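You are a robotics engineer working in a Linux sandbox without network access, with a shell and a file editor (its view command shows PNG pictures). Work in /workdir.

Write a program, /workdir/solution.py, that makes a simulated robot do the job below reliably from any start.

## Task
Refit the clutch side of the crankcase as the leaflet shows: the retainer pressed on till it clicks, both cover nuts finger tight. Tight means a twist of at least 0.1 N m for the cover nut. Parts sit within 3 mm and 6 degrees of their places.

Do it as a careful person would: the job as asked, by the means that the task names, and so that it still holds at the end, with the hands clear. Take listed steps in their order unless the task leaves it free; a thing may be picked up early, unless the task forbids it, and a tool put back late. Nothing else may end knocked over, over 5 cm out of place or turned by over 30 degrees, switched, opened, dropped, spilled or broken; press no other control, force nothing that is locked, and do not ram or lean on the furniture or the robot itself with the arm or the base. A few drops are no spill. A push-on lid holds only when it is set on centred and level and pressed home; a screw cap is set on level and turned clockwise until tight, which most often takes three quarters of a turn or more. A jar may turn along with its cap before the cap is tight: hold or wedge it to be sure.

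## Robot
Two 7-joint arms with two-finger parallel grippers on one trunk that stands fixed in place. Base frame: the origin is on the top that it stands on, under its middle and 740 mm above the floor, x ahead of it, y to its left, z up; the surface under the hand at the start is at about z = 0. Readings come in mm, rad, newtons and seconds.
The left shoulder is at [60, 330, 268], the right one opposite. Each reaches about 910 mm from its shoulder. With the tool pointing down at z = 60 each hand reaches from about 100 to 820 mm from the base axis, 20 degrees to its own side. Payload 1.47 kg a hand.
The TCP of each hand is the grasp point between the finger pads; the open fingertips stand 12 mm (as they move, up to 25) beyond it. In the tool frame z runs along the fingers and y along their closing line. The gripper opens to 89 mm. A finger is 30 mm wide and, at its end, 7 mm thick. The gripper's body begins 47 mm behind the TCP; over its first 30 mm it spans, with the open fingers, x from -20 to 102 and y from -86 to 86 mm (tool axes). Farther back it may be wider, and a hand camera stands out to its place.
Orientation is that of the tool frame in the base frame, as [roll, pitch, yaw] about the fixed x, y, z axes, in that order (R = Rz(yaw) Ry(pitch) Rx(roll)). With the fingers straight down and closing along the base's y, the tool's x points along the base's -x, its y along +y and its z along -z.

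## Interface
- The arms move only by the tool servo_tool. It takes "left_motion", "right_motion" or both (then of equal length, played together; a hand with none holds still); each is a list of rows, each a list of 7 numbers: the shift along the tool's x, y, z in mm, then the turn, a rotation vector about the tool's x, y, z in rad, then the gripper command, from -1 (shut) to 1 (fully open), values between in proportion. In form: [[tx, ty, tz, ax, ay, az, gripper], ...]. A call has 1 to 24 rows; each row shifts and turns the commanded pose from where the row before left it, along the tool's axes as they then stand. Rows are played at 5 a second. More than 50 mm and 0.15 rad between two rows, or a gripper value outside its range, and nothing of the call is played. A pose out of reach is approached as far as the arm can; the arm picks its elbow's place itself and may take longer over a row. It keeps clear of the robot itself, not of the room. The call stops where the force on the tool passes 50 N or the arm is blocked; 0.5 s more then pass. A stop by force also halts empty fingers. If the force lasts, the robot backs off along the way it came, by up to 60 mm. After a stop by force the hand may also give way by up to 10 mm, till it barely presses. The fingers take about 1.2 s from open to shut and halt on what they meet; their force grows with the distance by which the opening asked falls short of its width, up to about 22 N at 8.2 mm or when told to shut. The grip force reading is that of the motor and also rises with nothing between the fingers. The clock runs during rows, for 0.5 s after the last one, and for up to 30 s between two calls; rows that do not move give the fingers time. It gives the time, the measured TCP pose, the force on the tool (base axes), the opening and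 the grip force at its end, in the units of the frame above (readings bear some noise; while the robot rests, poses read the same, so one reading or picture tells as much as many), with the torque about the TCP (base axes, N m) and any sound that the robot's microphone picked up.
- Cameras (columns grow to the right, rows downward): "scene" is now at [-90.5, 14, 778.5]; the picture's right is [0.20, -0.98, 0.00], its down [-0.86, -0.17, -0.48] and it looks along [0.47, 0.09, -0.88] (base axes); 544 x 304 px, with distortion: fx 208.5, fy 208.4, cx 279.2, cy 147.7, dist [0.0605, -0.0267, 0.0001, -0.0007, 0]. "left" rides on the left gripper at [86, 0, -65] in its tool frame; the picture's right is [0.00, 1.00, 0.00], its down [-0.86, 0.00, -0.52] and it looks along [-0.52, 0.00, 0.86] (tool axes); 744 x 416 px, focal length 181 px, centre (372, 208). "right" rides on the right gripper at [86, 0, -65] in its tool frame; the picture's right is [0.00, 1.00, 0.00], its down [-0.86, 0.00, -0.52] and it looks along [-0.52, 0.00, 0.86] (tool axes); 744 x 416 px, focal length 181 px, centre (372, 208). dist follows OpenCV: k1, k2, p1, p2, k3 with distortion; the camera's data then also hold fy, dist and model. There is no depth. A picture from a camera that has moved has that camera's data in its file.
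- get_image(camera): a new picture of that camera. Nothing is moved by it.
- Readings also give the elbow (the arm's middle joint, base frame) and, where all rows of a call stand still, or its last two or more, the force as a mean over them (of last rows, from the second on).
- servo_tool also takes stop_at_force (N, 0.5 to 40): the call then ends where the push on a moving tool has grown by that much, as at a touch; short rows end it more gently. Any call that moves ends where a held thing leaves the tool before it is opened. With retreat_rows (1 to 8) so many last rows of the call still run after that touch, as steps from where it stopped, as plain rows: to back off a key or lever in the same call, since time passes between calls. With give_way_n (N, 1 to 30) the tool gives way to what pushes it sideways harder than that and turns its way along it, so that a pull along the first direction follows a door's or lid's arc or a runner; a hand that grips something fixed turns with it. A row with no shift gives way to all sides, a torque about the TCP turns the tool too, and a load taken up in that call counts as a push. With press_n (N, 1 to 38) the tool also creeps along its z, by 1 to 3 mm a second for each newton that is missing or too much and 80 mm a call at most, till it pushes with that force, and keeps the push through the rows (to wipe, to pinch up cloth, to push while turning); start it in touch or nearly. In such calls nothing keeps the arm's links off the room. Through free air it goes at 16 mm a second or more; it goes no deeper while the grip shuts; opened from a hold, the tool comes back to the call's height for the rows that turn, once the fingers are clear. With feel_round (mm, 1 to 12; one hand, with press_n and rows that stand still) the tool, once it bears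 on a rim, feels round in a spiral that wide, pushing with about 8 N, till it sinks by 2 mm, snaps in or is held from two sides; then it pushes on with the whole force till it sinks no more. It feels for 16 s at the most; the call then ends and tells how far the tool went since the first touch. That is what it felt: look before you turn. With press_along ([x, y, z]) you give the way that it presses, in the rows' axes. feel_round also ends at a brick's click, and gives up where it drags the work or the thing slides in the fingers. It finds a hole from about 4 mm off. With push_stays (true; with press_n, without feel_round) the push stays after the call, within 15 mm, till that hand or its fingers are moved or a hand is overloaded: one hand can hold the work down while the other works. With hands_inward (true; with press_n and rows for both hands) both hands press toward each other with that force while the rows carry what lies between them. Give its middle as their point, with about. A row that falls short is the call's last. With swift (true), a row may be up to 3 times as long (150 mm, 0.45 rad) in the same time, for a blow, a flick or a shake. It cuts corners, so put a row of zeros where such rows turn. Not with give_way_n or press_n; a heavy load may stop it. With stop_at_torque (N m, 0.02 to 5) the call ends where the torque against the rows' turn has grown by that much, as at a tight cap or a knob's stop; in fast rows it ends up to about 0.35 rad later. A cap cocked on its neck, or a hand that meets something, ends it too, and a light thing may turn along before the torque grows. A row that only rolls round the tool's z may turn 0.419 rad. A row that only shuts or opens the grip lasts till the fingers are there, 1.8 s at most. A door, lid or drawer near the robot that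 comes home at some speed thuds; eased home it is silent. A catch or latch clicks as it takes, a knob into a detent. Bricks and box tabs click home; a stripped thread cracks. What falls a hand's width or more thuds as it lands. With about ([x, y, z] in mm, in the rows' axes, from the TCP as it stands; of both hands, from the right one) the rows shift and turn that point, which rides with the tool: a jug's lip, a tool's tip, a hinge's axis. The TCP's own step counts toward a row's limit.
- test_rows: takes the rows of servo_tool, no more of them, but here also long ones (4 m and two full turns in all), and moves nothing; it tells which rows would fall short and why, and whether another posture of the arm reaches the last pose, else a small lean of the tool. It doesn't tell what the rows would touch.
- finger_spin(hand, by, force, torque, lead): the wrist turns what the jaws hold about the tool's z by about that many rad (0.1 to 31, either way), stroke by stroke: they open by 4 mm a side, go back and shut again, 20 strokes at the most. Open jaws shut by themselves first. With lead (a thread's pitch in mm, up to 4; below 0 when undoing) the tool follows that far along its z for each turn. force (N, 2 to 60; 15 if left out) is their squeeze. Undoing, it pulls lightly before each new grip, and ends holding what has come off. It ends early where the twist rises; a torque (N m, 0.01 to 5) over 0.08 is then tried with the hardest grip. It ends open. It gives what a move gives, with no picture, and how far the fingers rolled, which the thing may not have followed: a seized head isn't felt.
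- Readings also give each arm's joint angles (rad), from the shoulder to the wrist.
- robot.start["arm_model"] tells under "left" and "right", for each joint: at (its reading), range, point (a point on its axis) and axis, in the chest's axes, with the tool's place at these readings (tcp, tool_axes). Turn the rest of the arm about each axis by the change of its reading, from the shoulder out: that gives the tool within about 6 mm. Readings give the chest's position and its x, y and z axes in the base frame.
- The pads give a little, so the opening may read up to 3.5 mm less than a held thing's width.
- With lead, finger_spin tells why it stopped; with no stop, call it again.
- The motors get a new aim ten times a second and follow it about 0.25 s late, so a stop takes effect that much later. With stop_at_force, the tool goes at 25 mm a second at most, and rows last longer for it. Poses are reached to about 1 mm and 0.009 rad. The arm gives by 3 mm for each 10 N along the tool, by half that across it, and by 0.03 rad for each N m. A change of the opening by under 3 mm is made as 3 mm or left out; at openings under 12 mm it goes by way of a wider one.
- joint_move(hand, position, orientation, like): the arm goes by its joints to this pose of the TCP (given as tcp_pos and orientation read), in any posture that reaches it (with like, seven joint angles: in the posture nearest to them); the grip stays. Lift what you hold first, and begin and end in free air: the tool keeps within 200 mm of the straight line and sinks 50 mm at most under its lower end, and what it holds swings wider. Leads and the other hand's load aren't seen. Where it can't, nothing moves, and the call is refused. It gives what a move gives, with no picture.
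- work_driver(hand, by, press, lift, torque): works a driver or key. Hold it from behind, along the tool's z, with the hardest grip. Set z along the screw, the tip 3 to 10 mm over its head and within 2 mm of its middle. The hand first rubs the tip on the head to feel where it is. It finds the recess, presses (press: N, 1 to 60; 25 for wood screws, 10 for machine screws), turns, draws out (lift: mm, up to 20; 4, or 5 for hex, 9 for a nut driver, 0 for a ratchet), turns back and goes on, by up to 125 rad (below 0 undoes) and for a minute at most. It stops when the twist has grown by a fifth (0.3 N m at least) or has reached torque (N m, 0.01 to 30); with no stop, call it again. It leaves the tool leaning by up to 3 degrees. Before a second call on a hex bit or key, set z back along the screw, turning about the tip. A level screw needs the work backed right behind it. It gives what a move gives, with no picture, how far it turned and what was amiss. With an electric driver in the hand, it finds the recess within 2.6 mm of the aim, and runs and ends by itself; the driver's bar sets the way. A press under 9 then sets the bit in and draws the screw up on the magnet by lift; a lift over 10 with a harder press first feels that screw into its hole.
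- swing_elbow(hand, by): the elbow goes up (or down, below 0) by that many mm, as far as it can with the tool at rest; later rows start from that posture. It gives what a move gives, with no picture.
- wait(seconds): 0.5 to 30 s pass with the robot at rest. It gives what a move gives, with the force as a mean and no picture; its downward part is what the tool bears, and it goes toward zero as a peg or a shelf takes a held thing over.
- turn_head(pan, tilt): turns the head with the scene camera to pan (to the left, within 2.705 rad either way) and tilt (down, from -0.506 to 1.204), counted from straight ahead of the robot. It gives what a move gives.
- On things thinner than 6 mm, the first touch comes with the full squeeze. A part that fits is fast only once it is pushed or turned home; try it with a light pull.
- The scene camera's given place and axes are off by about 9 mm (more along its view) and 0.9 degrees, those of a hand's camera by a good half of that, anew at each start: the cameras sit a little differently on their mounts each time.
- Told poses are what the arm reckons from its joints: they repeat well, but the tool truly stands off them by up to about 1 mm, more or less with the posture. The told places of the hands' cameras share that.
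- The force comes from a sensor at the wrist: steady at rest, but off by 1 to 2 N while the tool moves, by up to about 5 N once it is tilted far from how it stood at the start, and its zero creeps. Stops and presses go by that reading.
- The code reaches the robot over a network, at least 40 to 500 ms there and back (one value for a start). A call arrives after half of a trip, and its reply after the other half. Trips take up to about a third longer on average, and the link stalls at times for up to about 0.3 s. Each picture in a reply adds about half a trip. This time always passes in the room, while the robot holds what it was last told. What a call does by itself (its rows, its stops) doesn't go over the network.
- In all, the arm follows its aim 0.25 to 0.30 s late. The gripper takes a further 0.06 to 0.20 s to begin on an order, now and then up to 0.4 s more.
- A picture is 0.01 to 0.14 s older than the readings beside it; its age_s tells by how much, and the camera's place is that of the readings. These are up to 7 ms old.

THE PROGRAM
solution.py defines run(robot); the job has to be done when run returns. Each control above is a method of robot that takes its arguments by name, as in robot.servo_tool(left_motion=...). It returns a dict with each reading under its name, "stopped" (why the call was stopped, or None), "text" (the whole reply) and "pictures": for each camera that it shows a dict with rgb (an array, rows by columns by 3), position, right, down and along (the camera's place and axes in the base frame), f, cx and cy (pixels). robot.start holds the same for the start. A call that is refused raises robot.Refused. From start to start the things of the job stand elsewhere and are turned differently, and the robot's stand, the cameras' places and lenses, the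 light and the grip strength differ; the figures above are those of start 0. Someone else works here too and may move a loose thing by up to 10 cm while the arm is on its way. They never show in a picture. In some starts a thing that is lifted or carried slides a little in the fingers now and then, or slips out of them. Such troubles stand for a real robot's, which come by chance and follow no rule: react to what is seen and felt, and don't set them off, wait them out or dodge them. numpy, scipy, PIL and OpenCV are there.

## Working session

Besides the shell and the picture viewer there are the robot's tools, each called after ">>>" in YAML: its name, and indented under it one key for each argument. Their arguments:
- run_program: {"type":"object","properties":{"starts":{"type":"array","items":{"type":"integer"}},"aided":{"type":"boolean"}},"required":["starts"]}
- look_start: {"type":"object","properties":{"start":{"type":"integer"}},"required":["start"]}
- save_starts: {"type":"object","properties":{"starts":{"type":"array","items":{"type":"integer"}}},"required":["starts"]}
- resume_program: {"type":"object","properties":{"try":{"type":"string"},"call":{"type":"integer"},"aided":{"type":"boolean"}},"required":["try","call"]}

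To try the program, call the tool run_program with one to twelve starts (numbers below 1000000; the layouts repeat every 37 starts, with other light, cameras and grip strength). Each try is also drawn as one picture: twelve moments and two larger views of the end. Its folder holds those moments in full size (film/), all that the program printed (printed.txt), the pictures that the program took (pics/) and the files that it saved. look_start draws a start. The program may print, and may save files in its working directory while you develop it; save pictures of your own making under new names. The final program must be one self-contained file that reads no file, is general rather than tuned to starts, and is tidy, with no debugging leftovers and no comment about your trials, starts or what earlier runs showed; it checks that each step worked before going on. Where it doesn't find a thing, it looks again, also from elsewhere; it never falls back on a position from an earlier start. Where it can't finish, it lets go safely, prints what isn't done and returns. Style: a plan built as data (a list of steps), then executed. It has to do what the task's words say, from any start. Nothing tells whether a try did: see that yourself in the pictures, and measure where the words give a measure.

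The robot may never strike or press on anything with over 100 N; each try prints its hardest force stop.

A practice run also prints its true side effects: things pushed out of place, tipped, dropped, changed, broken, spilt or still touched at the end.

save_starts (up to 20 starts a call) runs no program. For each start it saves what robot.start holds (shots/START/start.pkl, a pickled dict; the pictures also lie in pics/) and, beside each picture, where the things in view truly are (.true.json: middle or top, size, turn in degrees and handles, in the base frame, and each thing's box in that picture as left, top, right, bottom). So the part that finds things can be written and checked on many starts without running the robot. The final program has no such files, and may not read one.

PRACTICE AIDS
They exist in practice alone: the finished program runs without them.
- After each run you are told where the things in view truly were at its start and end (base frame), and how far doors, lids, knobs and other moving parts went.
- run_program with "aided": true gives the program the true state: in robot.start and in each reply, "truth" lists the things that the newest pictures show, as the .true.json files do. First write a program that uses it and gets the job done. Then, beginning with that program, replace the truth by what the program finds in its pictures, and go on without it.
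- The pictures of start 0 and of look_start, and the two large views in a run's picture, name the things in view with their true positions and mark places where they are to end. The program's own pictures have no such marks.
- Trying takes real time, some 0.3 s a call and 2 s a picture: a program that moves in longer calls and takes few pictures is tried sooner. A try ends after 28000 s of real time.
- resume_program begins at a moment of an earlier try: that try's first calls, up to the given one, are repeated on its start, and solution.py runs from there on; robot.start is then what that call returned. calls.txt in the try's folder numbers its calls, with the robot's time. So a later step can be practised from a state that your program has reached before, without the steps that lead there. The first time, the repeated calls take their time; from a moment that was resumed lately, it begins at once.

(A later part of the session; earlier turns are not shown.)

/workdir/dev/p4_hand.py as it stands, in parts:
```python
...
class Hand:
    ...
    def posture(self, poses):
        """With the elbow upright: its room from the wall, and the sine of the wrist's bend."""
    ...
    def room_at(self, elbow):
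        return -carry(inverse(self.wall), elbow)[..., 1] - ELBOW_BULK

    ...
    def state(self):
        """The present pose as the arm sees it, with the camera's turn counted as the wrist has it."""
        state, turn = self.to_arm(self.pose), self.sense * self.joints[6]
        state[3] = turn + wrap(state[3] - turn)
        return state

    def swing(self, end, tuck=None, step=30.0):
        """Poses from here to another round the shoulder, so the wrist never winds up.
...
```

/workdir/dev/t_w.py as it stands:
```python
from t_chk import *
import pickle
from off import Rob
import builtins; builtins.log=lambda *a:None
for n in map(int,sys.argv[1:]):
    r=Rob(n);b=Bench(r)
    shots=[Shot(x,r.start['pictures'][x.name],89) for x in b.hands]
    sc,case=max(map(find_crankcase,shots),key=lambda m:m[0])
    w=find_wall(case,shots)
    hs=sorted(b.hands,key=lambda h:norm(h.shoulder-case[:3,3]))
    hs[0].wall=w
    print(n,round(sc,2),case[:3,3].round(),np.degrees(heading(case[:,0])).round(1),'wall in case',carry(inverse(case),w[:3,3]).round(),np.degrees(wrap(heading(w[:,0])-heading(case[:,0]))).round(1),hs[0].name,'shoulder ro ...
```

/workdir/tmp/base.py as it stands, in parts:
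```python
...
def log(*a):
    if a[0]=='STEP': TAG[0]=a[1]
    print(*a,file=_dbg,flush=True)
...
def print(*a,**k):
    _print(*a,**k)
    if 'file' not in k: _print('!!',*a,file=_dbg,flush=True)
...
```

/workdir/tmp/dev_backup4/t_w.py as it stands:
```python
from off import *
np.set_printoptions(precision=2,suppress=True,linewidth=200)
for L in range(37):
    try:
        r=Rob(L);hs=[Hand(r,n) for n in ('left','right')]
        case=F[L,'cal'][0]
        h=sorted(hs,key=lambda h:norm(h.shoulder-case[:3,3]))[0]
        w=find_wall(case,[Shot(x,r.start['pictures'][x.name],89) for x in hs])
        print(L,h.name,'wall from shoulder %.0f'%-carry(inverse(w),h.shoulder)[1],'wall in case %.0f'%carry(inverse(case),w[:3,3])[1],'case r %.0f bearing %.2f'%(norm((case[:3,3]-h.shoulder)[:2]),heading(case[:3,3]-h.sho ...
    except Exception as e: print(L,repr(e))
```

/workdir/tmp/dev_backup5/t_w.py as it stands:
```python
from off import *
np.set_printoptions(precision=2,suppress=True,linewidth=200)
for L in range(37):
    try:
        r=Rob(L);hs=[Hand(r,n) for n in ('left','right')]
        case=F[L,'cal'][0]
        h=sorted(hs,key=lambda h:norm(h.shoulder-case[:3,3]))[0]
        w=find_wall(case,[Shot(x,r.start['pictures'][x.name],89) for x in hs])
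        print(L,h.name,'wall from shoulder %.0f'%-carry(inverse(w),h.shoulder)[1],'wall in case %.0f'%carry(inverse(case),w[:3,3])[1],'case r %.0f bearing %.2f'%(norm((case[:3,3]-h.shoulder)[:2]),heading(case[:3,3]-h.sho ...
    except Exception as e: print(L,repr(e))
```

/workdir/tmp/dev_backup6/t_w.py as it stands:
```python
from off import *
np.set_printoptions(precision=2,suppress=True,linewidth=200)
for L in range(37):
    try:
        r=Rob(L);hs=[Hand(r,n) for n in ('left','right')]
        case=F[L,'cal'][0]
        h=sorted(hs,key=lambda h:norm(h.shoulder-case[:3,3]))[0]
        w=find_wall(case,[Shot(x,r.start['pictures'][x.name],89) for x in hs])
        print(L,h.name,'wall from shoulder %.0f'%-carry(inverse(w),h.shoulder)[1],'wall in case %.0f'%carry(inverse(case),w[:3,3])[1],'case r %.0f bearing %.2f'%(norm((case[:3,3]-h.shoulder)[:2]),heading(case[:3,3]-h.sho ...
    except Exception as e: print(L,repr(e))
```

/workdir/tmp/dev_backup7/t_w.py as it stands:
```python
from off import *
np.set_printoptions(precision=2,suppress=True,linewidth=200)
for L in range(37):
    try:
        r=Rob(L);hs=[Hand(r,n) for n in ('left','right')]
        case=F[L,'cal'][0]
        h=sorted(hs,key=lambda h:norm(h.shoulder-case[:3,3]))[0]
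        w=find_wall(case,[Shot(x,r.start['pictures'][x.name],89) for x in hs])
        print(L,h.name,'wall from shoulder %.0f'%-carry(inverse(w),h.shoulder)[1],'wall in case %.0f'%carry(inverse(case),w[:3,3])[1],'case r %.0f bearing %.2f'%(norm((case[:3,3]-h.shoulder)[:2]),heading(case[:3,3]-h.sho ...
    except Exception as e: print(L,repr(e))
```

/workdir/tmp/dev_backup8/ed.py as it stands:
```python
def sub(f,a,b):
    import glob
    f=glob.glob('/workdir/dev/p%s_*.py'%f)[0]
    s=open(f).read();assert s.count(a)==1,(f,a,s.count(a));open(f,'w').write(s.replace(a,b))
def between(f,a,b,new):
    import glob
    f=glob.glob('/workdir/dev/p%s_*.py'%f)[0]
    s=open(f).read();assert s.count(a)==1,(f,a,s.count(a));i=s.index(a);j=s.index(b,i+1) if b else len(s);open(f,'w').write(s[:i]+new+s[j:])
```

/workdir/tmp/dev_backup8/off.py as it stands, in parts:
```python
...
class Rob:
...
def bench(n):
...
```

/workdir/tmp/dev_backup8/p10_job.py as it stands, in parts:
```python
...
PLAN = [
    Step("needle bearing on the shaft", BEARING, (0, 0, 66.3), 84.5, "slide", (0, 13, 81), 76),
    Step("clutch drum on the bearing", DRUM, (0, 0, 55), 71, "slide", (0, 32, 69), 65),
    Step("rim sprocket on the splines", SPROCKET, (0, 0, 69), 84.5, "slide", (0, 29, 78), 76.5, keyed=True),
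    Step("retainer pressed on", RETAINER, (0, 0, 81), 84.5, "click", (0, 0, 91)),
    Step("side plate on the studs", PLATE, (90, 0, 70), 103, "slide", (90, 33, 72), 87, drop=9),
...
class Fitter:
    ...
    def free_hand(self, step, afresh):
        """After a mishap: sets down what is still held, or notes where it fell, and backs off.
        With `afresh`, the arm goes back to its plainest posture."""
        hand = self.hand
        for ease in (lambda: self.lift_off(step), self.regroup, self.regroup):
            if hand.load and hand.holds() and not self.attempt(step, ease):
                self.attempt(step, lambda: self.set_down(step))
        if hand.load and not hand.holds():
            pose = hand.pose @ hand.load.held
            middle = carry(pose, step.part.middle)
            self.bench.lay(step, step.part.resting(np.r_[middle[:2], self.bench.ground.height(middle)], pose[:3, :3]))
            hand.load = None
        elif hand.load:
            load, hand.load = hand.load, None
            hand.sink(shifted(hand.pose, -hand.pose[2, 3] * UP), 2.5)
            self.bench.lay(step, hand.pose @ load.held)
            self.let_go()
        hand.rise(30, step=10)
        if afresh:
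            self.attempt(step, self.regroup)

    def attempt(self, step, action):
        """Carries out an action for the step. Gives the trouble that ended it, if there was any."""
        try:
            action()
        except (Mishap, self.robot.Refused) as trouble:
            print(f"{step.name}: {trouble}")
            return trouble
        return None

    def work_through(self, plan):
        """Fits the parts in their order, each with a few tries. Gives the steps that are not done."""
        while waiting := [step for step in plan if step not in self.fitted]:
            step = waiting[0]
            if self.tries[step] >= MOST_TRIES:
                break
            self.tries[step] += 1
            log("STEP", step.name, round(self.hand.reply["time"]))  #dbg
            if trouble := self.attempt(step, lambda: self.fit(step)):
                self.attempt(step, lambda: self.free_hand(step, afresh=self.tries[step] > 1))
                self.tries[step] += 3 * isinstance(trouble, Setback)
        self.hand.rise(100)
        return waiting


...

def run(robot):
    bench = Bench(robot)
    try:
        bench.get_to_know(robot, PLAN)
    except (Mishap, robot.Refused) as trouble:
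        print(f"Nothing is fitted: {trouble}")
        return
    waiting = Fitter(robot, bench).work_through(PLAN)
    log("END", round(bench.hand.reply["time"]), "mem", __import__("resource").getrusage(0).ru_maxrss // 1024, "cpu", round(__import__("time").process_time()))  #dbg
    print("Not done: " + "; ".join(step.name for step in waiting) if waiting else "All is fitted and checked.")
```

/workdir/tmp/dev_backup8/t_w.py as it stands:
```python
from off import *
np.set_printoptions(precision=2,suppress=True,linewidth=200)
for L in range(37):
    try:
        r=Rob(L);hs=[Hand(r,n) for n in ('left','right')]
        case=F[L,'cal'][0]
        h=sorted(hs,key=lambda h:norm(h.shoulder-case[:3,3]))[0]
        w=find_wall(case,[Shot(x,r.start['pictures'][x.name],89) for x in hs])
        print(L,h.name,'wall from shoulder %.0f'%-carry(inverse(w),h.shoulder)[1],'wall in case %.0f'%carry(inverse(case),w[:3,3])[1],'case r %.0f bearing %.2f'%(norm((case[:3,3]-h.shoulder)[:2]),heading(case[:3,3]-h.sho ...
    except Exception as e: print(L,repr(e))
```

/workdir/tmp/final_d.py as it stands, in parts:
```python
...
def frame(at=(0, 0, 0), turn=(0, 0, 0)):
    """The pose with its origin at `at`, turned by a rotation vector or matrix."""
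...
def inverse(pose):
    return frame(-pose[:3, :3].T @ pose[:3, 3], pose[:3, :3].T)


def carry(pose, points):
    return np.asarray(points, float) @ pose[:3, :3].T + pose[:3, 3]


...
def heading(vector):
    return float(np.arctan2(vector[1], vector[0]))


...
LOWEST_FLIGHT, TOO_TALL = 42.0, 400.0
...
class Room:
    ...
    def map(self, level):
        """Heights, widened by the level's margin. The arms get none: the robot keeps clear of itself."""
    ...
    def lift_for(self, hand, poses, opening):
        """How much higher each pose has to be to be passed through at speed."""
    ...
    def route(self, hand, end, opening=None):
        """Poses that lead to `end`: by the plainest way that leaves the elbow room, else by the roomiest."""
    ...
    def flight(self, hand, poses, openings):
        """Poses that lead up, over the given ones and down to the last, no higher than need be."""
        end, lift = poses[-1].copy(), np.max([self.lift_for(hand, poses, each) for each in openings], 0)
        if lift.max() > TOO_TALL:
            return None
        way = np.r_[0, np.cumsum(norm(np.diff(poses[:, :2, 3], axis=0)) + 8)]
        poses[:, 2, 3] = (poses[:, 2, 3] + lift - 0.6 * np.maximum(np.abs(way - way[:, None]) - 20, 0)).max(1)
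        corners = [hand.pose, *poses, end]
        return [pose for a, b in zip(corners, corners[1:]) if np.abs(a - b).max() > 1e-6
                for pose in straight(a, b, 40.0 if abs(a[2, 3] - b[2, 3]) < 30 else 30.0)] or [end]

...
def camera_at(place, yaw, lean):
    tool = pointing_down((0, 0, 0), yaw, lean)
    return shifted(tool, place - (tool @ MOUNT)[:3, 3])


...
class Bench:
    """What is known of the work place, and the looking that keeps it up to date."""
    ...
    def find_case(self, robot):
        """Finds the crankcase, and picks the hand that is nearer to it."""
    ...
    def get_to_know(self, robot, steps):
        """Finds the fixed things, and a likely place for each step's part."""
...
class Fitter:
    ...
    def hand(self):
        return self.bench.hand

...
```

>>> run_program:
  starts: [1062,1099,1064,1065,1066,1067,1068,1069]

```text
start 1062: the program ran to its end; ended at 1186 s after 460 calls; force stops 0; side effects: none; picture: runs/074_start1062/film.png
truly, at the start (base frame, mm): needle bearing middle [438.0, -555.0, 7.0], turned -43.0 degrees; clutch drum middle [795.0, -756.0, 13.0], turned 66.0 degrees; rim sprocket middle [567.0, -707.0, 4.0], turned -41.0 degrees; steel side plate middle [473.0, -146.0, 23.0], turned 168.0 degrees; sprocket cover middle [239.0, -256.0, 18.0], turned 134.0 degrees; push-on retainer middle [754.0, -614.0, 15.0], turned -121.0 degrees; cover nut middle [385.0, -449.0, 6.0], turned -124.0 degrees; cover nut middle [209.0, -346.0, 6.0], turned -91.0 degrees; clutch leaflet middle [279.0, -649.0, 133.0], turned 131.0 degrees; narrow parts board middle [430.0, -137.0, 11.0], turned 168.0 degrees; square parts board middle [670.0, -624.0, 8.0], turned 135.0 degrees
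truly, at the end (base frame, mm): needle bearing middle [531.0, -465.0, 74.0], turned -37.0 degrees; clutch drum middle [531.0, -466.0, 68.0], turned -167.0 degrees; rim sprocket middle [531.0, -466.0, 73.0], turned -46.0 degrees; steel side plate middle [468.0, -401.0, 71.0], turned 134.0 degrees; sprocket cover middle [506.0, -441.0, 89.0], turned 135.0 degrees; push-on retainer middle [532.0, -465.0, 86.0], turned -132.0 degrees; cover nut middle [482.0, -416.0, 101.0], turned -4.0 degrees; cover nut middle [454.0, -387.0, 101.0], turned -125.0 degrees; narrow parts board middle [430.0, -137.0, 11.0], turned 168.0 degrees; clutch leaflet middle [279.0, -649.0, 133.0], turned 131.0 degrees; square parts board middle [670.0, -624.0, 8.0], turned 135.0 degrees
All is fitted and checked.

start 1099: the program ran to its end; ended at 8 s after 1 calls; force stops 0; side effects: none; picture: runs/074_start1099/film.png
truly, at the start (base frame, mm): needle bearing middle [438.0, -555.0, 7.0], turned -43.0 degrees; clutch drum middle [795.0, -756.0, 13.0], turned 66.0 degrees; rim sprocket middle [567.0, -707.0, 4.0], turned -41.0 degrees; steel side plate middle [473.0, -146.0, 23.0], turned 168.0 degrees; sprocket cover middle [239.0, -256.0, 18.0], turned 134.0 degrees; push-on retainer middle [754.0, -614.0, 15.0], turned -121.0 degrees; cover nut middle [385.0, -449.0, 6.0], turned -124.0 degrees; cover nut middle [209.0, -346.0, 6.0], turned -91.0 degrees; clutch leaflet middle [279.0, -649.0, 133.0], turned 131.0 degrees; narrow parts board middle [430.0, -137.0, 11.0], turned 168.0 degrees
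truly, at the end (base frame, mm): needle bearing middle [438.0, -555.0, 7.0], turned -43.0 degrees; clutch drum middle [795.0, -756.0, 13.0], turned 66.0 degrees; rim sprocket middle [567.0, -707.0, 4.0], turned -41.0 degrees; steel side plate middle [473.0, -146.0, 23.0], turned 168.0 degrees; sprocket cover middle [239.0, -256.0, 18.0], turned 134.0 degrees; push-on retainer middle [754.0, -614.0, 15.0], turned -121.0 degrees; cover nut middle [385.0, -449.0, 6.0], turned -124.0 degrees; cover nut middle [209.0, -346.0, 6.0], turned -91.0 degrees; clutch leaflet middle [279.0, -649.0, 133.0], turned 131.0 degrees
Nothing is fitted: no way leads there

start 1064: the program ran to its end; ended at 813 s after 269 calls; force stops 0; side effects: none; picture: runs/074_start1064/film.png
truly, at the start (base frame, mm): needle bearing middle [633.0, 403.0, 7.0], turned 117.0 degrees; clutch drum middle [612.0, 560.0, 23.0], turned -7.0 degrees; rim sprocket middle [521.0, 535.0, 14.0], turned 135.0 degrees; steel side plate middle [202.0, 261.0, 23.0], turned -143.0 degrees; sprocket cover middle [329.0, 11.0, 18.0], turned 85.0 degrees; push-on retainer middle [531.0, 265.0, 5.0], turned 171.0 degrees; cover nut middle [402.0, 450.0, 6.0], turned -112.0 degrees; cover nut middle [443.0, 201.0, 6.0], turned 73.0 degrees; narrow parts board middle [167.0, 234.0, 11.0], turned -143.0 degrees; clutch leaflet middle [722.0, 231.0, 133.0], turned -128.0 degrees
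truly, at the end (base frame, mm): steel side plate middle [402.0, 326.0, 71.0], turned -135.0 degrees; sprocket cover middle [441.0, 365.0, 89.0], turned -135.0 degrees; cover nut middle [416.0, 341.0, 101.0], turned 73.0 degrees; cover nut middle [387.0, 313.0, 101.0], turned 72.0 degrees; narrow parts board middle [167.0, 234.0, 11.0], turned -143.0 degrees; clutch leaflet middle [722.0, 231.0, 133.0], turned -128.0 degrees; square parts board middle [595.0, 578.0, 8.0], turned -136.0 degrees
All is fitted and checked.

start 1065: the program ran to its end; ended at 978 s after 325 calls; force stops 0; side effects: none; picture: runs/074_start1065/film.png
truly, at the start (base frame, mm): needle bearing middle [316.0, 483.0, 7.0], turned 112.0 degrees; clutch drum middle [354.0, 576.0, 13.0], turned 78.0 degrees; rim sprocket middle [412.0, 653.0, 4.0], turned 106.0 degrees; steel side plate middle [237.0, 194.0, 23.0], turned -139.0 degrees; sprocket cover middle [305.0, 1.0, 18.0], turned -62.0 degrees; push-on retainer middle [611.0, 530.0, 15.0], turned 46.0 degrees; clutch leaflet middle [651.0, 145.0, 133.0], turned -119.0 degrees; square parts board middle [650.0, 541.0, 8.0], turned -137.0 degrees; narrow parts board middle [204.0, 165.0, 11.0], turned -139.0 degrees
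truly, at the end (base frame, mm): steel side plate middle [401.0, 326.0, 71.0], turned -135.0 degrees; sprocket cover middle [441.0, 364.0, 89.0], turned -135.0 degrees; cover nut middle [387.0, 313.0, 101.0], turned 71.0 degrees; cover nut middle [416.0, 341.0, 101.0], turned 12.0 degrees; narrow parts board middle [204.0, 165.0, 11.0], turned -139.0 degrees; clutch leaflet middle [651.0, 145.0, 133.0], turned -119.0 degrees; square parts board middle [650.0, 541.0, 8.0], turned -137.0 degrees
first cover nut tight: there is no place to set it down
first cover nut tight: there is no place to set it down
All is fitted and checked.

start 1066: the program ran to its end; ended at 1072 s after 438 calls; force stops 0; side effects: none; picture: runs/074_start1066/film.png
truly, at the start (base frame, mm): needle bearing middle [316.0, 635.0, 7.0], turned -114.0 degrees; clutch drum middle [565.0, 312.0, 13.0], turned 104.0 degrees; rim sprocket middle [709.0, 441.0, 4.0], turned 60.0 degrees; steel side plate middle [216.0, 296.0, 23.0], turned -112.0 degrees; sprocket cover middle [294.0, 63.0, 18.0], turned 136.0 degrees; push-on retainer middle [716.0, 558.0, 15.0], turned -64.0 degrees; cover nut middle [499.0, 281.0, 6.0], turned -13.0 degrees; square parts board middle [620.0, 569.0, 8.0], turned -137.0 degrees; clutch leaflet middle [672.0, 181.0, 133.0], turned -133.0 degrees; narrow parts board middle [199.0, 255.0, 11.0], turned -112.0 degrees
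truly, at the end (base frame, mm): sprocket cover middle [440.0, 365.0, 89.0], turned -135.0 degrees; cover nut middle [416.0, 341.0, 101.0], turned 12.0 degrees; cover nut middle [387.0, 313.0, 101.0], turned -169.0 degrees; narrow parts board middle [199.0, 255.0, 11.0], turned -112.0 degrees; clutch leaflet middle [672.0, 181.0, 133.0], turned -133.0 degrees; square parts board middle [620.0, 569.0, 8.0], turned -137.0 degrees
rim sprocket on the splines: it has shifted in the fingers
rim sprocket on the splines: it slipped out of the fingers
rim sprocket on the splines: it slipped out of the fingers
retainer pressed on: it slipped out of the fingers
All is fitted and checked.

start 1067: the program ran to its end; ended at 894 s after 312 calls; force stops 0; side effects: none; picture: runs/074_start1067/film.png
truly, at the start (base frame, mm): needle bearing middle [429.0, 492.0, 7.0], turned 152.0 degrees; clutch drum middle [468.0, 244.0, 13.0], turned 142.0 degrees; rim sprocket middle [561.0, 287.0, 4.0], turned 146.0 degrees; steel side plate middle [202.0, 293.0, 23.0], turned -141.0 degrees; sprocket cover middle [332.0, 74.0, 18.0], turned 49.0 degrees; push-on retainer middle [616.0, 600.0, 15.0], turned 132.0 degrees; cover nut middle [446.0, 160.0, 6.0], turned -65.0 degrees; cover nut middle [137.0, 199.0, 16.0], turned -65.0 degrees; square parts board middle [629.0, 568.0, 8.0], turned -113.0 degrees; narrow parts board middle [168.0, 266.0, 11.0], turned -141.0 degrees
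truly, at the end (base frame, mm): sprocket cover middle [441.0, 364.0, 89.0], turned -135.0 degrees; cover nut middle [416.0, 341.0, 101.0], turned -47.0 degrees; cover nut middle [387.0, 313.0, 101.0], turned -109.0 degrees; narrow parts board middle [168.0, 266.0, 11.0], turned -141.0 degrees; clutch leaflet middle [730.0, 219.0, 133.0], turned -128.0 degrees; square parts board middle [629.0, 568.0, 8.0], turned -113.0 degrees
cover on the studs: it slipped out of the fingers
All is fitted and checked.

start 1068: the program ran to its end; ended at 914 s after 269 calls; force stops 0; side effects: none; picture: runs/074_start1068/film.png
truly, at the start (base frame, mm): needle bearing middle [565.0, 540.0, 15.0], turned 72.0 degrees; clutch drum middle [466.0, 651.0, 13.0], turned -161.0 degrees; rim sprocket middle [603.0, 590.0, 14.0], turned -145.0 degrees; steel side plate middle [294.0, 450.0, 23.0], turned -108.0 degrees; sprocket cover middle [372.0, 143.0, 18.0], turned -125.0 degrees; push-on retainer middle [599.0, 677.0, 5.0], turned 136.0 degrees; cover nut middle [268.0, 184.0, 6.0], turned 169.0 degrees; cover nut middle [215.0, 201.0, 6.0], turned -141.0 degrees; narrow parts board middle [281.0, 408.0, 11.0], turned -108.0 degrees
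truly, at the end (base frame, mm): sprocket cover middle [512.0, 435.0, 89.0], turned -135.0 degrees; cover nut middle [486.0, 412.0, 101.0], turned -152.0 degrees; cover nut middle [458.0, 383.0, 101.0], turned -78.0 degrees; narrow parts board middle [281.0, 408.0, 11.0], turned -108.0 degrees; clutch leaflet middle [769.0, 317.0, 133.0], turned -128.0 degrees; square parts board middle [706.0, 588.0, 8.0], turned -143.0 degrees
All is fitted and checked.

start 1069: the program ran to its end; ended at 972 s after 332 calls; force stops 0; side effects: none; picture: runs/074_start1069/film.png
truly, at the start (base frame, mm): needle bearing middle [717.0, 454.0, 7.0], turned 92.0 degrees; clutch drum middle [436.0, 695.0, 13.0], turned 171.0 degrees; rim sprocket middle [736.0, 336.0, 4.0], turned -101.0 degrees; steel side plate middle [258.0, 201.0, 23.0], turned -136.0 degrees; sprocket cover middle [294.0, 77.0, 18.0], turned 42.0 degrees; push-on retainer middle [610.0, 309.0, 5.0], turned 57.0 degrees; cover nut middle [200.0, 274.0, 6.0], turned -24.0 degrees; cover nut middle [320.0, 257.0, 8.0], turned 124.0 degrees; clutch leaflet middle [598.0, 56.0, 133.0], turned -134.0 degrees; narrow parts board middle [226.0, 171.0, 11.0], turned -136.0 degrees
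truly, at the end (base frame, mm): sprocket cover middle [442.0, 364.0, 89.0], turned -135.0 degrees; cover nut middle [416.0, 341.0, 101.0], turned -42.0 degrees; cover nut middle [387.0, 313.0, 101.0], turned 13.0 degrees; narrow parts board middle [226.0, 171.0, 11.0], turned -136.0 degrees; clutch leaflet middle [598.0, 56.0, 133.0], turned -134.0 degrees; square parts board middle [624.0, 528.0, 8.0], turned -135.0 degrees
All is fitted and checked.
```

>>> save_starts:
  starts: [1099,1065,1136,1173,1210,1247,1284,1321,1358,1395]

```text
shots/1099: start.pkl, pics/000_scene.true.json, pics/000_right.true.json, pics/000_left.true.json
shots/1065: start.pkl, pics/000_scene.true.json, pics/000_right.true.json, pics/000_left.true.json
shots/1136: start.pkl, pics/000_scene.true.json, pics/000_right.true.json, pics/000_left.true.json
shots/1173: start.pkl, pics/000_scene.true.json, pics/000_right.true.json, pics/000_left.true.json
shots/1210: start.pkl, pics/000_scene.true.json, pics/000_right.true.json, pics/000_left.true.json
shots/1247: start.pkl, pics/000_scene.true.json, pics/000_right.true.json, pics/000_left.true.json
shots/1284: start.pkl, pics/000_scene.true.json, pics/000_right.true.json, pics/000_left.true.json
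shots/1321: start.pkl, pics/000_scene.true.json, pics/000_right.true.json, pics/000_left.true.json
shots/1358: start.pkl, pics/000_scene.true.json, pics/000_right.true.json, pics/000_left.true.json
shots/1395: start.pkl, pics/000_scene.true.json, pics/000_right.true.json, pics/000_left.true.json
```

```bash
cd /workdir/dev; export OMP_NUM_THREADS=1; python t_w.py 1099 1062 26 63 100 137 174 211 1136 1173 1210 1247 1284 1321 1358 1395 2>&1 | tail -20
```

```text
1099 0.63 [ 527. -463.    5.] 135.4 wall in case [  0. 495.   0.] 0.0 right shoulder room 132.0 [  60. -330.  268.]
1062 0.67 [ 530. -466.    5.] 135.5 wall in case [  0. 500.   0.] 0.0 right shoulder room 138.0 [  60. -330.  268.]
26 0.65 [ 528. -458.    1.] 135.3 wall in case [  0. 490.   0.] 0.0 right shoulder room 121.0 [  60. -330.  268.]
Traceback (most recent call last):
  File "/workdir/dev/t_w.py", line 6, in <module>
    r=Rob(n);b=Bench(r)
  File "/workdir/dev/off.py", line 12, in __init__
    def __init__(s,n): s.start=pickle.load(open('/workdir/shots/%d/start.pkl'%n,'rb'))
                                           ~~~~^^^^^^^^^^^^^^^^^^^^^^^^^^^^^^^^^^^^^^
FileNotFoundError: [Errno 2] No such file or directory: '/workdir/shots/63/start.pkl'
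```

```bash
cd /workdir/dev; export OMP_NUM_THREADS=1; cat > t_s.py <<'EOF'
from t_chk import *
import pickle
from off import Rob
import builtins; builtins.log=lambda *a:None
for n in map(int,sys.argv[1:]):
    r=Rob(n);b=Bench(r)
    for h in b.hands: h.play=lambda *a,**k:True
    b.find_case(r);hand=b.hand
    middle=carry(b.case,(50,0,0))
    turn=1.9*(np.sign(hand.state()[3]) or 1)
    yaw=heading(middle-hand.shoulder)+turn
    pose=camera_at(middle+(50*np.cos(yaw),50*np.sin(yaw),230),yaw,0)
    end=frame((*pose[:2,3],350),pose[:3,:3])
    poses=hand.swing(end);lift=b.room.lift_for(hand,poses,89)
    rt=b.room.route(hand,end)
    print(n,hand.name,'wall',carry(inverse(b.case),hand.wall[:3,3])[1].round(),'hand y',carry(inverse(b.case),hand.pose[:3,3]).round(),hand.state().round(2),'lift',lift[:6].round(),'route',rt is not None and len(rt),'room %.0f'%hand.room_at(hand.elbow))
EOF
python t_s.py 1099 1062 26 100 137 174 211 1136 1173 1210 1247 1284 1321 1358 1395
```

```text
1099 right wall 495.0 hand y [165. 367. 310.] [294.12  -1.25 314.9   -1.89   0.    -0.  ] lift [1618.    0.    0.    0.    0.    0.] route False room 179
1062 right wall 500.0 hand y [ 68. 114. 326.] [381.25  -0.46 331.1   -2.68   0.     0.  ] lift [0. 0. 0. 0. 0. 0.] route 8 room 181
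26 right wall 490.0 hand y [ 55. 170. 390.] [374.35  -0.6  391.7   -2.54  -0.     0.  ] lift [0. 0. 0. 0. 0. 0.] route 8 room 140
100 right wall 505.0 hand y [161. 372. 294.] [293.74  -1.25 292.    -1.89  -0.     0.  ] lift [0. 0. 0. 0. 0. 0.] route 18 room 192
137 right wall 490.0 hand y [135. 132. 389.] [307.26  -0.45 385.4   -2.69  -0.     0.  ] lift [0. 0. 0. 0. 0. 0.] route 8 room 169
174 right wall 500.0 hand y [ 91.  76. 350.] [375.52  -0.35 338.2   -2.79  -0.    -0.  ] lift [0. 0. 0. 0. 0. 0.] route 9 room 174
211 right wall 495.0 hand y [114. 144. 357.] [331.06  -0.5  359.8   -2.65  -0.     0.  ] lift [0. 0. 0. 0. 0. 0.] route 8 room 161
1136 right wall 490.0 hand y [103.  75. 325.] [369.2   -0.32 325.4   -2.82  -0.    -0.  ] lift [0. 0. 0. 0. 0. 0.] route 9 room 162
1173 right wall 490.0 hand y [124.  86. 385.] [346.4   -0.32 384.    -2.83  -0.     0.  ] lift [0. 0. 0. 0. 0. 0.] route 9 room 164
1210 right wall 495.0 hand y [ 71. 145. 330.] [368.9   -0.53 325.3   -2.61   0.    -0.  ] lift [0. 0. 0. 0. 0. 0.] route 8 room 170
1247 right wall 495.0 hand y [ 60.  94. 280.] [390.06  -0.41 283.4   -2.73  -0.     0.  ] lift [0. 0. 0. 0. 0. 0.] route 9 room 193
1284 right wall 490.0 hand y [ 68. 140. 293.] [372.36  -0.51 297.4   -2.63   0.    -0.  ] lift [0. 0. 0. 0. 0. 0.] route 9 room 166
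1321 right wall 475.0 hand y [ 79. 189. 349.] [356.73  -0.62 344.8   -2.52   0.     0.  ] lift [0. 0. 0. 0. 0. 0.] route 9 room 123
1358 right wall 500.0 hand y [163. 375. 324.] [293.97  -1.25 316.6   -1.89   0.    -0.  ] lift [1604.    0.    0.    0.    0.    0.] route False room 171
1395 right wall 480.0 hand y [133. 168. 387.] [305.13  -0.55 392.2   -2.6    0.    -0.  ] lift [0. 0. 0. 0. 0. 0.] route 9 room 140
```

View /workdir/runs/074_start1099/film.png

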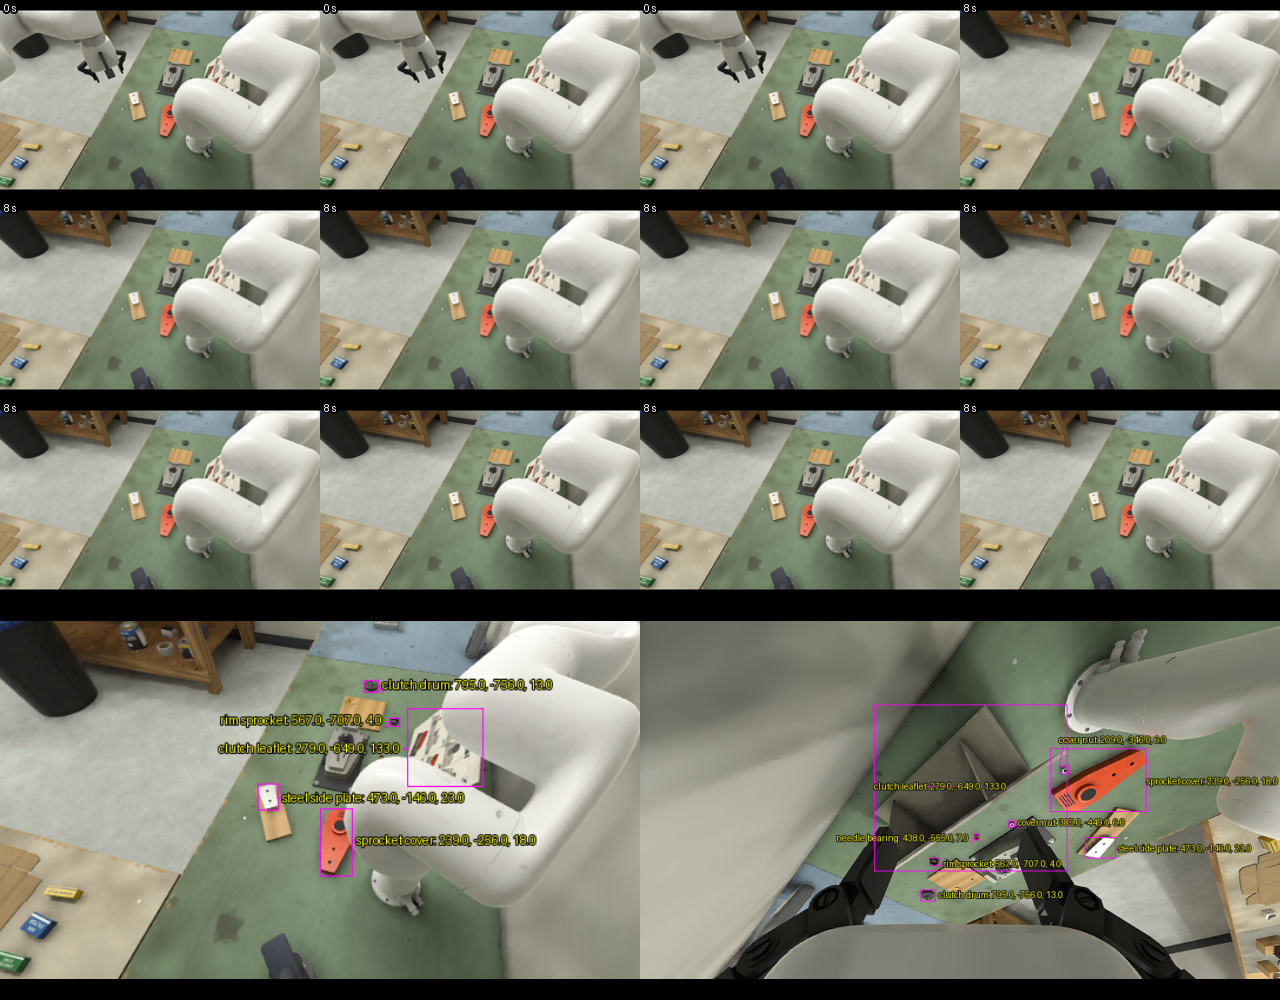

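```bash
cd /workdir/runs/074_start1065; awk '{printf "%s:%s:%s ", $1, int($2), substr($4,1,6)}' calls.txt | cut -d' ' -f215-325; diff <(sed -n '/def set_down/,/def let_go/p' /workdir/tmp/final_b.py) <(sed -n '/def set_down/,/def let_go/p' /workdir/solution.py); ls pics | tail -30 | tr '\n' ' '
```

```text
215:457:swing_ 216:458:get_im 217:460:test_r 218:462:servo_ 219:463:get_im 220:465:servo_ 221:467:servo_ 222:469:servo_ 223:471:servo_ 224:471:get_im 225:473:servo_ 226:476:servo_ 227:480:servo_ 228:483:joint_ 229:483:test_r 230:489:servo_ 231:490:servo_ 232:493:servo_ 233:495:servo_ 234:497:servo_ 235:499:servo_ 236:499:test_r 237:501:servo_ 238:502:get_im 239:503:test_r 240:508:servo_ 241:508:get_im 242:511:test_r 243:514:servo_ 244:514:get_im 245:516:servo_ 246:518:servo_ 247:521:servo_ 248:523:servo_ 249:523:get_im 250:525:servo_ 251:526:test_r 252:529:servo_ 253:529:get_im 254:531:servo_ 255:532:servo_ 256:595:finger 257:656:finger 258:689:finger 259:702:finger 260:703:servo_ 261:705:servo_ 262:707:servo_ 263:707:get_im 264:709:servo_ 265:710:servo_ 266:713:servo_ 267:714:servo_ 268:715:test_r 269:721:servo_ 270:722:servo_ 271:724:swing_ 272:724:get_im 273:725:test_r 274:729:servo_ 275:731:swing_ 276:731:get_im 277:733:test_r 278:739:servo_ 279:741:servo_ 280:743:swing_ 281:743:get_im 282:745:servo_ 283:747:servo_ 284:749:servo_ 285:751:servo_ 286:751:get_im 287:753:servo_ 288:754:test_r 289:760:servo_ 290:761:swing_ 291:765:servo_ 292:766:servo_ 293:768:servo_ 294:769:test_r 295:771:servo_ 296:771:get_im 297:772:test_r 298:777:servo_ 299:777:get_im 300:781:test_r 301:784:servo_ 302:784:get_im 303:787:servo_ 304:788:servo_ 305:791:servo_ 306:793:servo_ 307:793:get_im 308:795:servo_ 309:796:test_r 310:799:servo_ 311:799:get_im 312:801:servo_ 313:802:servo_ 314:865:finger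 315:926:finger 316:951:finger 317:963:finger 318:964:servo_ 319:966:servo_ 320:969:servo_ 321:969:get_im 322:971:servo_ 323:974:servo_ 324:975:servo_ 325:977:servo_
3,8c3,7
<         hand, room, view, load = self.hand, self.room, self.bench.view, self.hand.load
<         case = self.bench.case
<         bare = ndimage.binary_closing(view.green, np.ones((3, 3))) & (room.height(view.points) == 0)
<         clear = ndimage.distance_transform_edt(bare) * CELL
<         spots = view.points[::14, ::14][clear[::14, ::14] > 30]
<         shoulder = self.bench.worker.shoulder
---
>         hand, room, load = self.hand, self.room, self.hand.load
>         case, shoulder = self.bench.case, self.bench.worker.shoulder
>         ways = [(load.part.resting(np.zeros(3), (pointing_down((0, 0, 0), yaw, lean) @ load.held)[:3, :3]), tilt)
>                 for yaw, (lean, tilt) in product(np.arange(12) * np.pi / 6, load.leans())]
>         spots, gaps = self.bench.bare_spots([carry(part, load.part.hull) for part, _ in ways])
11,13c10
<         for yaw, (lean, tilt) in product(np.arange(12) * np.pi / 6, load.leans()):
<             tool = pointing_down((0, 0, 0), yaw, lean)
<             part = load.part.resting(np.zeros(3), (tool @ load.held)[:3, :3])
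---
>         for (part, tilt), gap in zip(ways, gaps):
15,16d11
<             cells = (spots[:, None] + carry(part, load.part.hull) - view.points[0, 0]) @ case[:3, :2] / CELL
<             gap = ndimage.map_coordinates(clear, np.moveaxis(cells, -1, 0), order=0).min(1)
280_left.json 280_left.png 283_left.json 283_left.png 288_left.json 288_left.png 292_left.json 292_left.png 305_left.json 305_left.png 314_left.json 314_left.png 318_left.json 318_left.png 324_left.json 324_left.png 329_left.json 329_left.png 339_left.json 339_left.png 342_left.json 342_left.png 346_left.json 346_left.png 351_left.json 351_left.png 355_left.json 355_left.png 367_left.json 367_left.png 
```

View /workdir/runs/074_start1065/film.png

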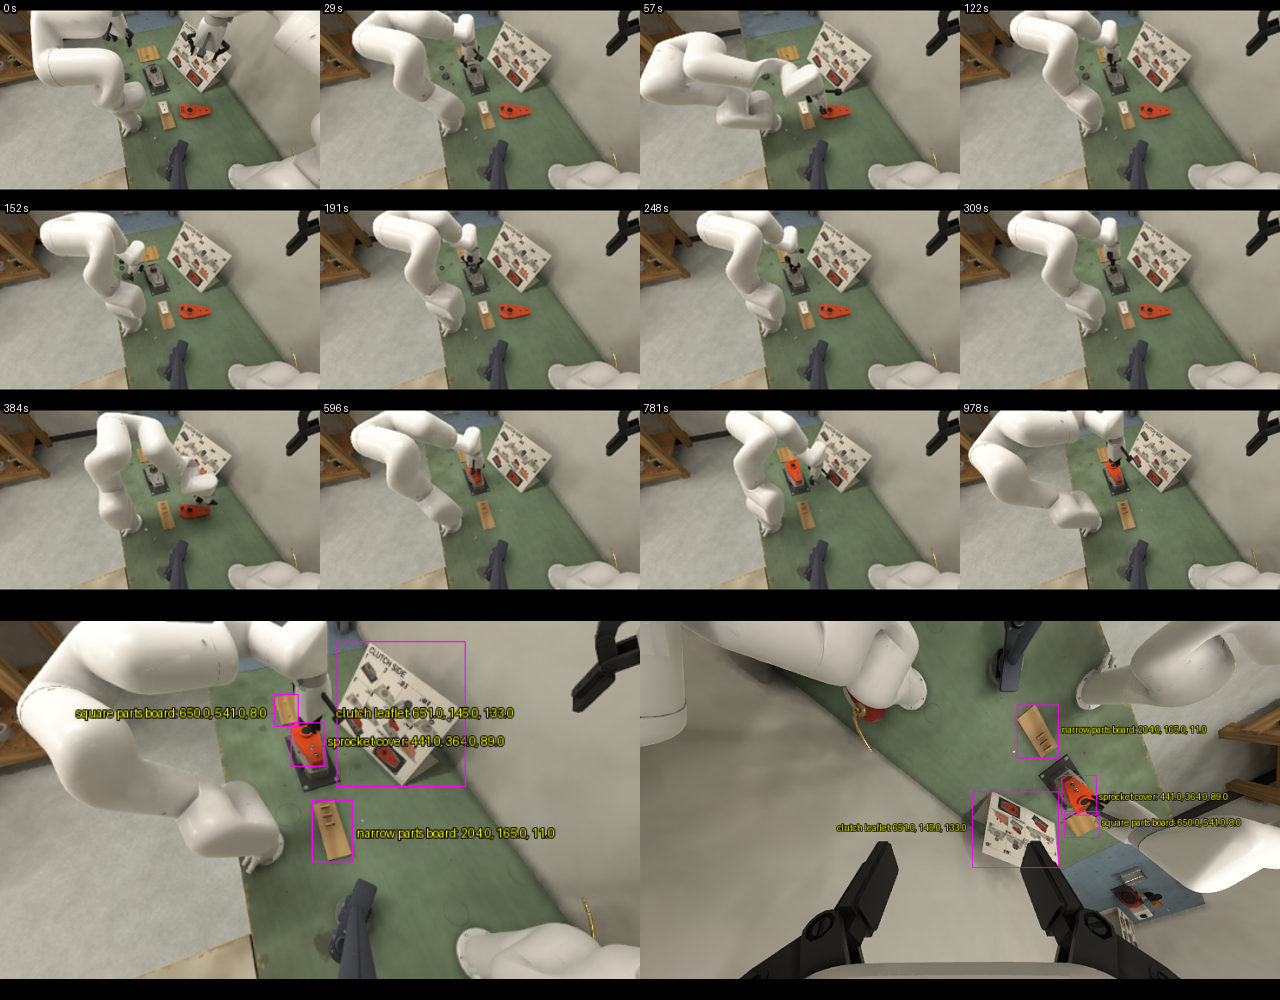

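```bash
cd /workdir/dev; export OMP_NUM_THREADS=1; python - <<'EOF'
from ed import *
sub(5,'''        if lift.max() > TOO_TALL:
            return None
''','''        leaving = np.argmin(lift[:3] > TOO_TALL)         # the hand may start close by something tall
        lift[:leaving] = lift[leaving]
        if lift.max() > TOO_TALL:
            return None
''')
between(10,'def run(robot):',None,'''def run(robot):
    fitter = Fitter(robot, Bench(robot))
    waiting = fitter.work_through(PLAN) if fitter.look_round(PLAN) else PLAN
    log("END", round(fitter.bench.hands[0].reply["time"]), "cpu", round(__import__("time").process_time()))  #dbg
    print("Not done: " + "; ".join(step.name for step in waiting) if waiting else "All is fitted and checked.")
''')
between(10,'    def attempt(self','    def work_through','''    def attempt(self, name, action):
        """Carries out an action. Gives the trouble that ended it, if there was any."""
        try:
            action()
        except (Mishap, self.robot.Refused) as trouble:
            print(f"{name}: {trouble}")
            return trouble
        return None

    def look_round(self, plan):
        """Gets to know the work place, if need be from the arm's plainest posture. Tells whether it could."""
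        for _ in range(3):
            if not self.attempt("looking round", lambda: self.bench.get_to_know(self.robot, plan)):
                return True
            if self.hand:
                self.attempt("backing off", self.regroup)
        return False

''')
s=open('p10_job.py').read()
s=s.replace('self.attempt(step, ','self.attempt(step.name, ')
open('p10_job.py','w').write(s)
EOF
grep -n "attempt(" p10_job.py; sed -n '/^def calibrate/,/^def /p' p3_vision.py; python t_s.py 1099 1358 100 1062
```

```text
470:            if hand.load and hand.holds() and not self.attempt(step.name, ease):
471:                self.attempt(step.name, lambda: self.set_down(step))
484:            self.attempt(step.name, self.regroup)
486:    def attempt(self, name, action):
498:            if not self.attempt("looking round", lambda: self.bench.get_to_know(self.robot, plan)):
501:                self.attempt("backing off", self.regroup)
512:            if trouble := self.attempt(step.name, lambda: self.fit(step)):
513:                self.attempt(step.name, lambda: self.free_hand(step, afresh=self.tries[step] > 1))
def calibrate(hand, near, shots):
    """Fits the camera's place on its mount along with the crankcase, which stands on the bench."""
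    near, corners = frame((*near[:2, 3], 0), UP * heading(near[:, 0])), CASE.corners()
    seen = [shot.pixels(carry(match_crankcase(shot, near), corners)) for shot in shots]
    bounds = np.r_[20, 20, 0, 0, 0, 0.05, np.repeat((6, 0.012), 3)]

    def misses(x):
        case, eye = nudged(near, x * bounds), frame(*(x * bounds)[6:].reshape(2, 3))
        off = [shot.pixels(carry(case, corners), shot.told @ eye) - aim for shot, aim in zip(shots, seen)]
        return np.r_[np.arcsinh(np.ravel(off) / 2), x]

    rough = optimize.least_squares(misses, np.zeros(12)).x * bounds

    def place(x):
        eye = frame(*(rough + x[:12])[6:].reshape(2, 3))
        return nudged(near, rough + x[:12]), [nudged(shot.told, slack) @ eye
                                              for shot, slack in zip(shots, x[12:].reshape(-1, 6))]

    hand.eye = frame(*rough[6:].reshape(2, 3))
    slack = np.tile(np.repeat((0.3, 0.001), 3), len(shots))
    fine = rough + adjust(CASE, shots, place, np.r_[bounds, slack], (3, 2, 1.5, 1.5))[:12]
    hand.eye = frame(*fine[6:].reshape(2, 3))
    return nudged(near, fine)


# ---------------------------------------------------------------- the leaflet

PAGE_EDGES = Shape(8).block(PAGE, -4, 0).outline(PAGE, 0, LIGHT, 3)
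ON_STAND = frame((0, 0, 4), (PAGE_LEAN, 0, 0))


def find_leaflet(case, shots):
1099 right wall 495.0 hand y [165. 367. 310.] [294.12  -1.25 314.9   -1.89   0.    -0.  ] lift [1618.    0.    0.    0.    0.    0.] route 18 room 179
1358 right wall 500.0 hand y [163. 375. 324.] [293.97  -1.25 316.6   -1.89   0.    -0.  ] lift [1604.    0.    0.    0.    0.    0.] route 18 room 171
100 right wall 505.0 hand y [161. 372. 294.] [293.74  -1.25 292.    -1.89  -0.     0.  ] lift [0. 0. 0. 0. 0. 0.] route 18 room 192
1062 right wall 500.0 hand y [ 68. 114. 326.] [381.25  -0.46 331.1   -2.68   0.     0.  ] lift [0. 0. 0. 0. 0. 0.] route 8 room 181
```

```bash
cd /workdir/dev; export OMP_NUM_THREADS=1; python build.py final; awk 'length>125' ../solution.py | wc -l; cp ../solution.py ../tmp/final_e.py; L=$(ls ../shots | sort -n | tr '\n' ' '); A=$(echo $L | cut -d' ' -f1-38); B=$(echo $L | cut -d' ' -f39-); (timeout 200 python t_s.py $A > ../tmp/sa.txt 2>&1 &) ; timeout 200 python t_s.py $B > ../tmp/sb.txt 2>&1; sleep 3; cat ../tmp/sa.txt ../tmp/sb.txt | awk '{print}' | grep -c route; cat ../tmp/sa.txt ../tmp/sb.txt | grep -v "lift \[0. 0. 0. 0. 0. 0.\] route [0-9]" | cut -c1-200
```

```text
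2169 lines
0
35
1099 right wall 495.0 hand y [165. 367. 310.] [294.12  -1.25 314.9   -1.89   0.    -0.  ] lift [1618.    0.    0.    0.    0.    0.] route 18 room 179
1358 right wall 500.0 hand y [163. 375. 324.] [293.97  -1.25 316.6   -1.89   0.    -0.  ] lift [1604.    0.    0.    0.    0.    0.] route 18 room 171
```

```bash
cd /workdir/dev; wc -l ../tmp/sa.txt ../tmp/sb.txt; sleep 15; wc -l ../tmp/sa.txt; cat ../tmp/sa.txt ../tmp/sb.txt | grep -v "lift \[0. 0. 0. 0. 0. 0.\] route [0-9]" | cut -c1-200; cat ../tmp/sa.txt ../tmp/sb.txt | awk '{print $1,$2,$4}' | tr '\n' ';'
```

```text
   0 ../tmp/sa.txt
  35 ../tmp/sb.txt
  35 total
38 ../tmp/sa.txt
1099 right wall 495.0 hand y [165. 367. 310.] [294.12  -1.25 314.9   -1.89   0.    -0.  ] lift [1618.    0.    0.    0.    0.    0.] route 18 room 179
1358 right wall 500.0 hand y [163. 375. 324.] [293.97  -1.25 316.6   -1.89   0.    -0.  ] lift [1604.    0.    0.    0.    0.    0.] route 18 room 171
0 left 505.0;1 left 500.0;2 left 495.0;3 left 505.0;4 left 495.0;5 left 500.0;6 left 490.0;7 left 495.0;8 left 500.0;9 left 495.0;10 left 525.0;11 left 495.0;12 left 500.0;13 left 495.0;14 left 495.0;15 left 505.0;16 left 505.0;17 left 505.0;18 left 510.0;19 left 510.0;20 left 495.0;21 left 495.0;22 left 505.0;23 left 500.0;24 left 505.0;25 left 505.0;26 right 490.0;27 left 505.0;28 left 495.0;29 left 515.0;30 left 505.0;31 left 495.0;32 left 500.0;33 left 510.0;34 left 505.0;35 left 500.0;36 left 515.0;100 right 505.0;137 right 490.0;147 left 495.0;174 right 500.0;211 right 495.0;1039 left 505.0;1040 left 500.0;1046 left 500.0;1051 left 505.0;1052 left 510.0;1053 left 530.0;1062 right 500.0;1065 left 510.0;1099 right 495.0;1100 left 505.0;1101 left 510.0;1102 left 500.0;1103 left 510.0;1104 left 520.0;1105 left 500.0;1106 left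 525.0;1107 left 500.0;1108 left 500.0;1109 left 505.0;1110 left 525.0;1111 left 510.0;1112 left 505.0;1113 left 515.0;1136 right 490.0;1173 right 490.0;1210 right 495.0;1247 right 495.0;1284 right 490.0;1321 right 475.0;1358 right 500.0;1395 right 480.0;
```

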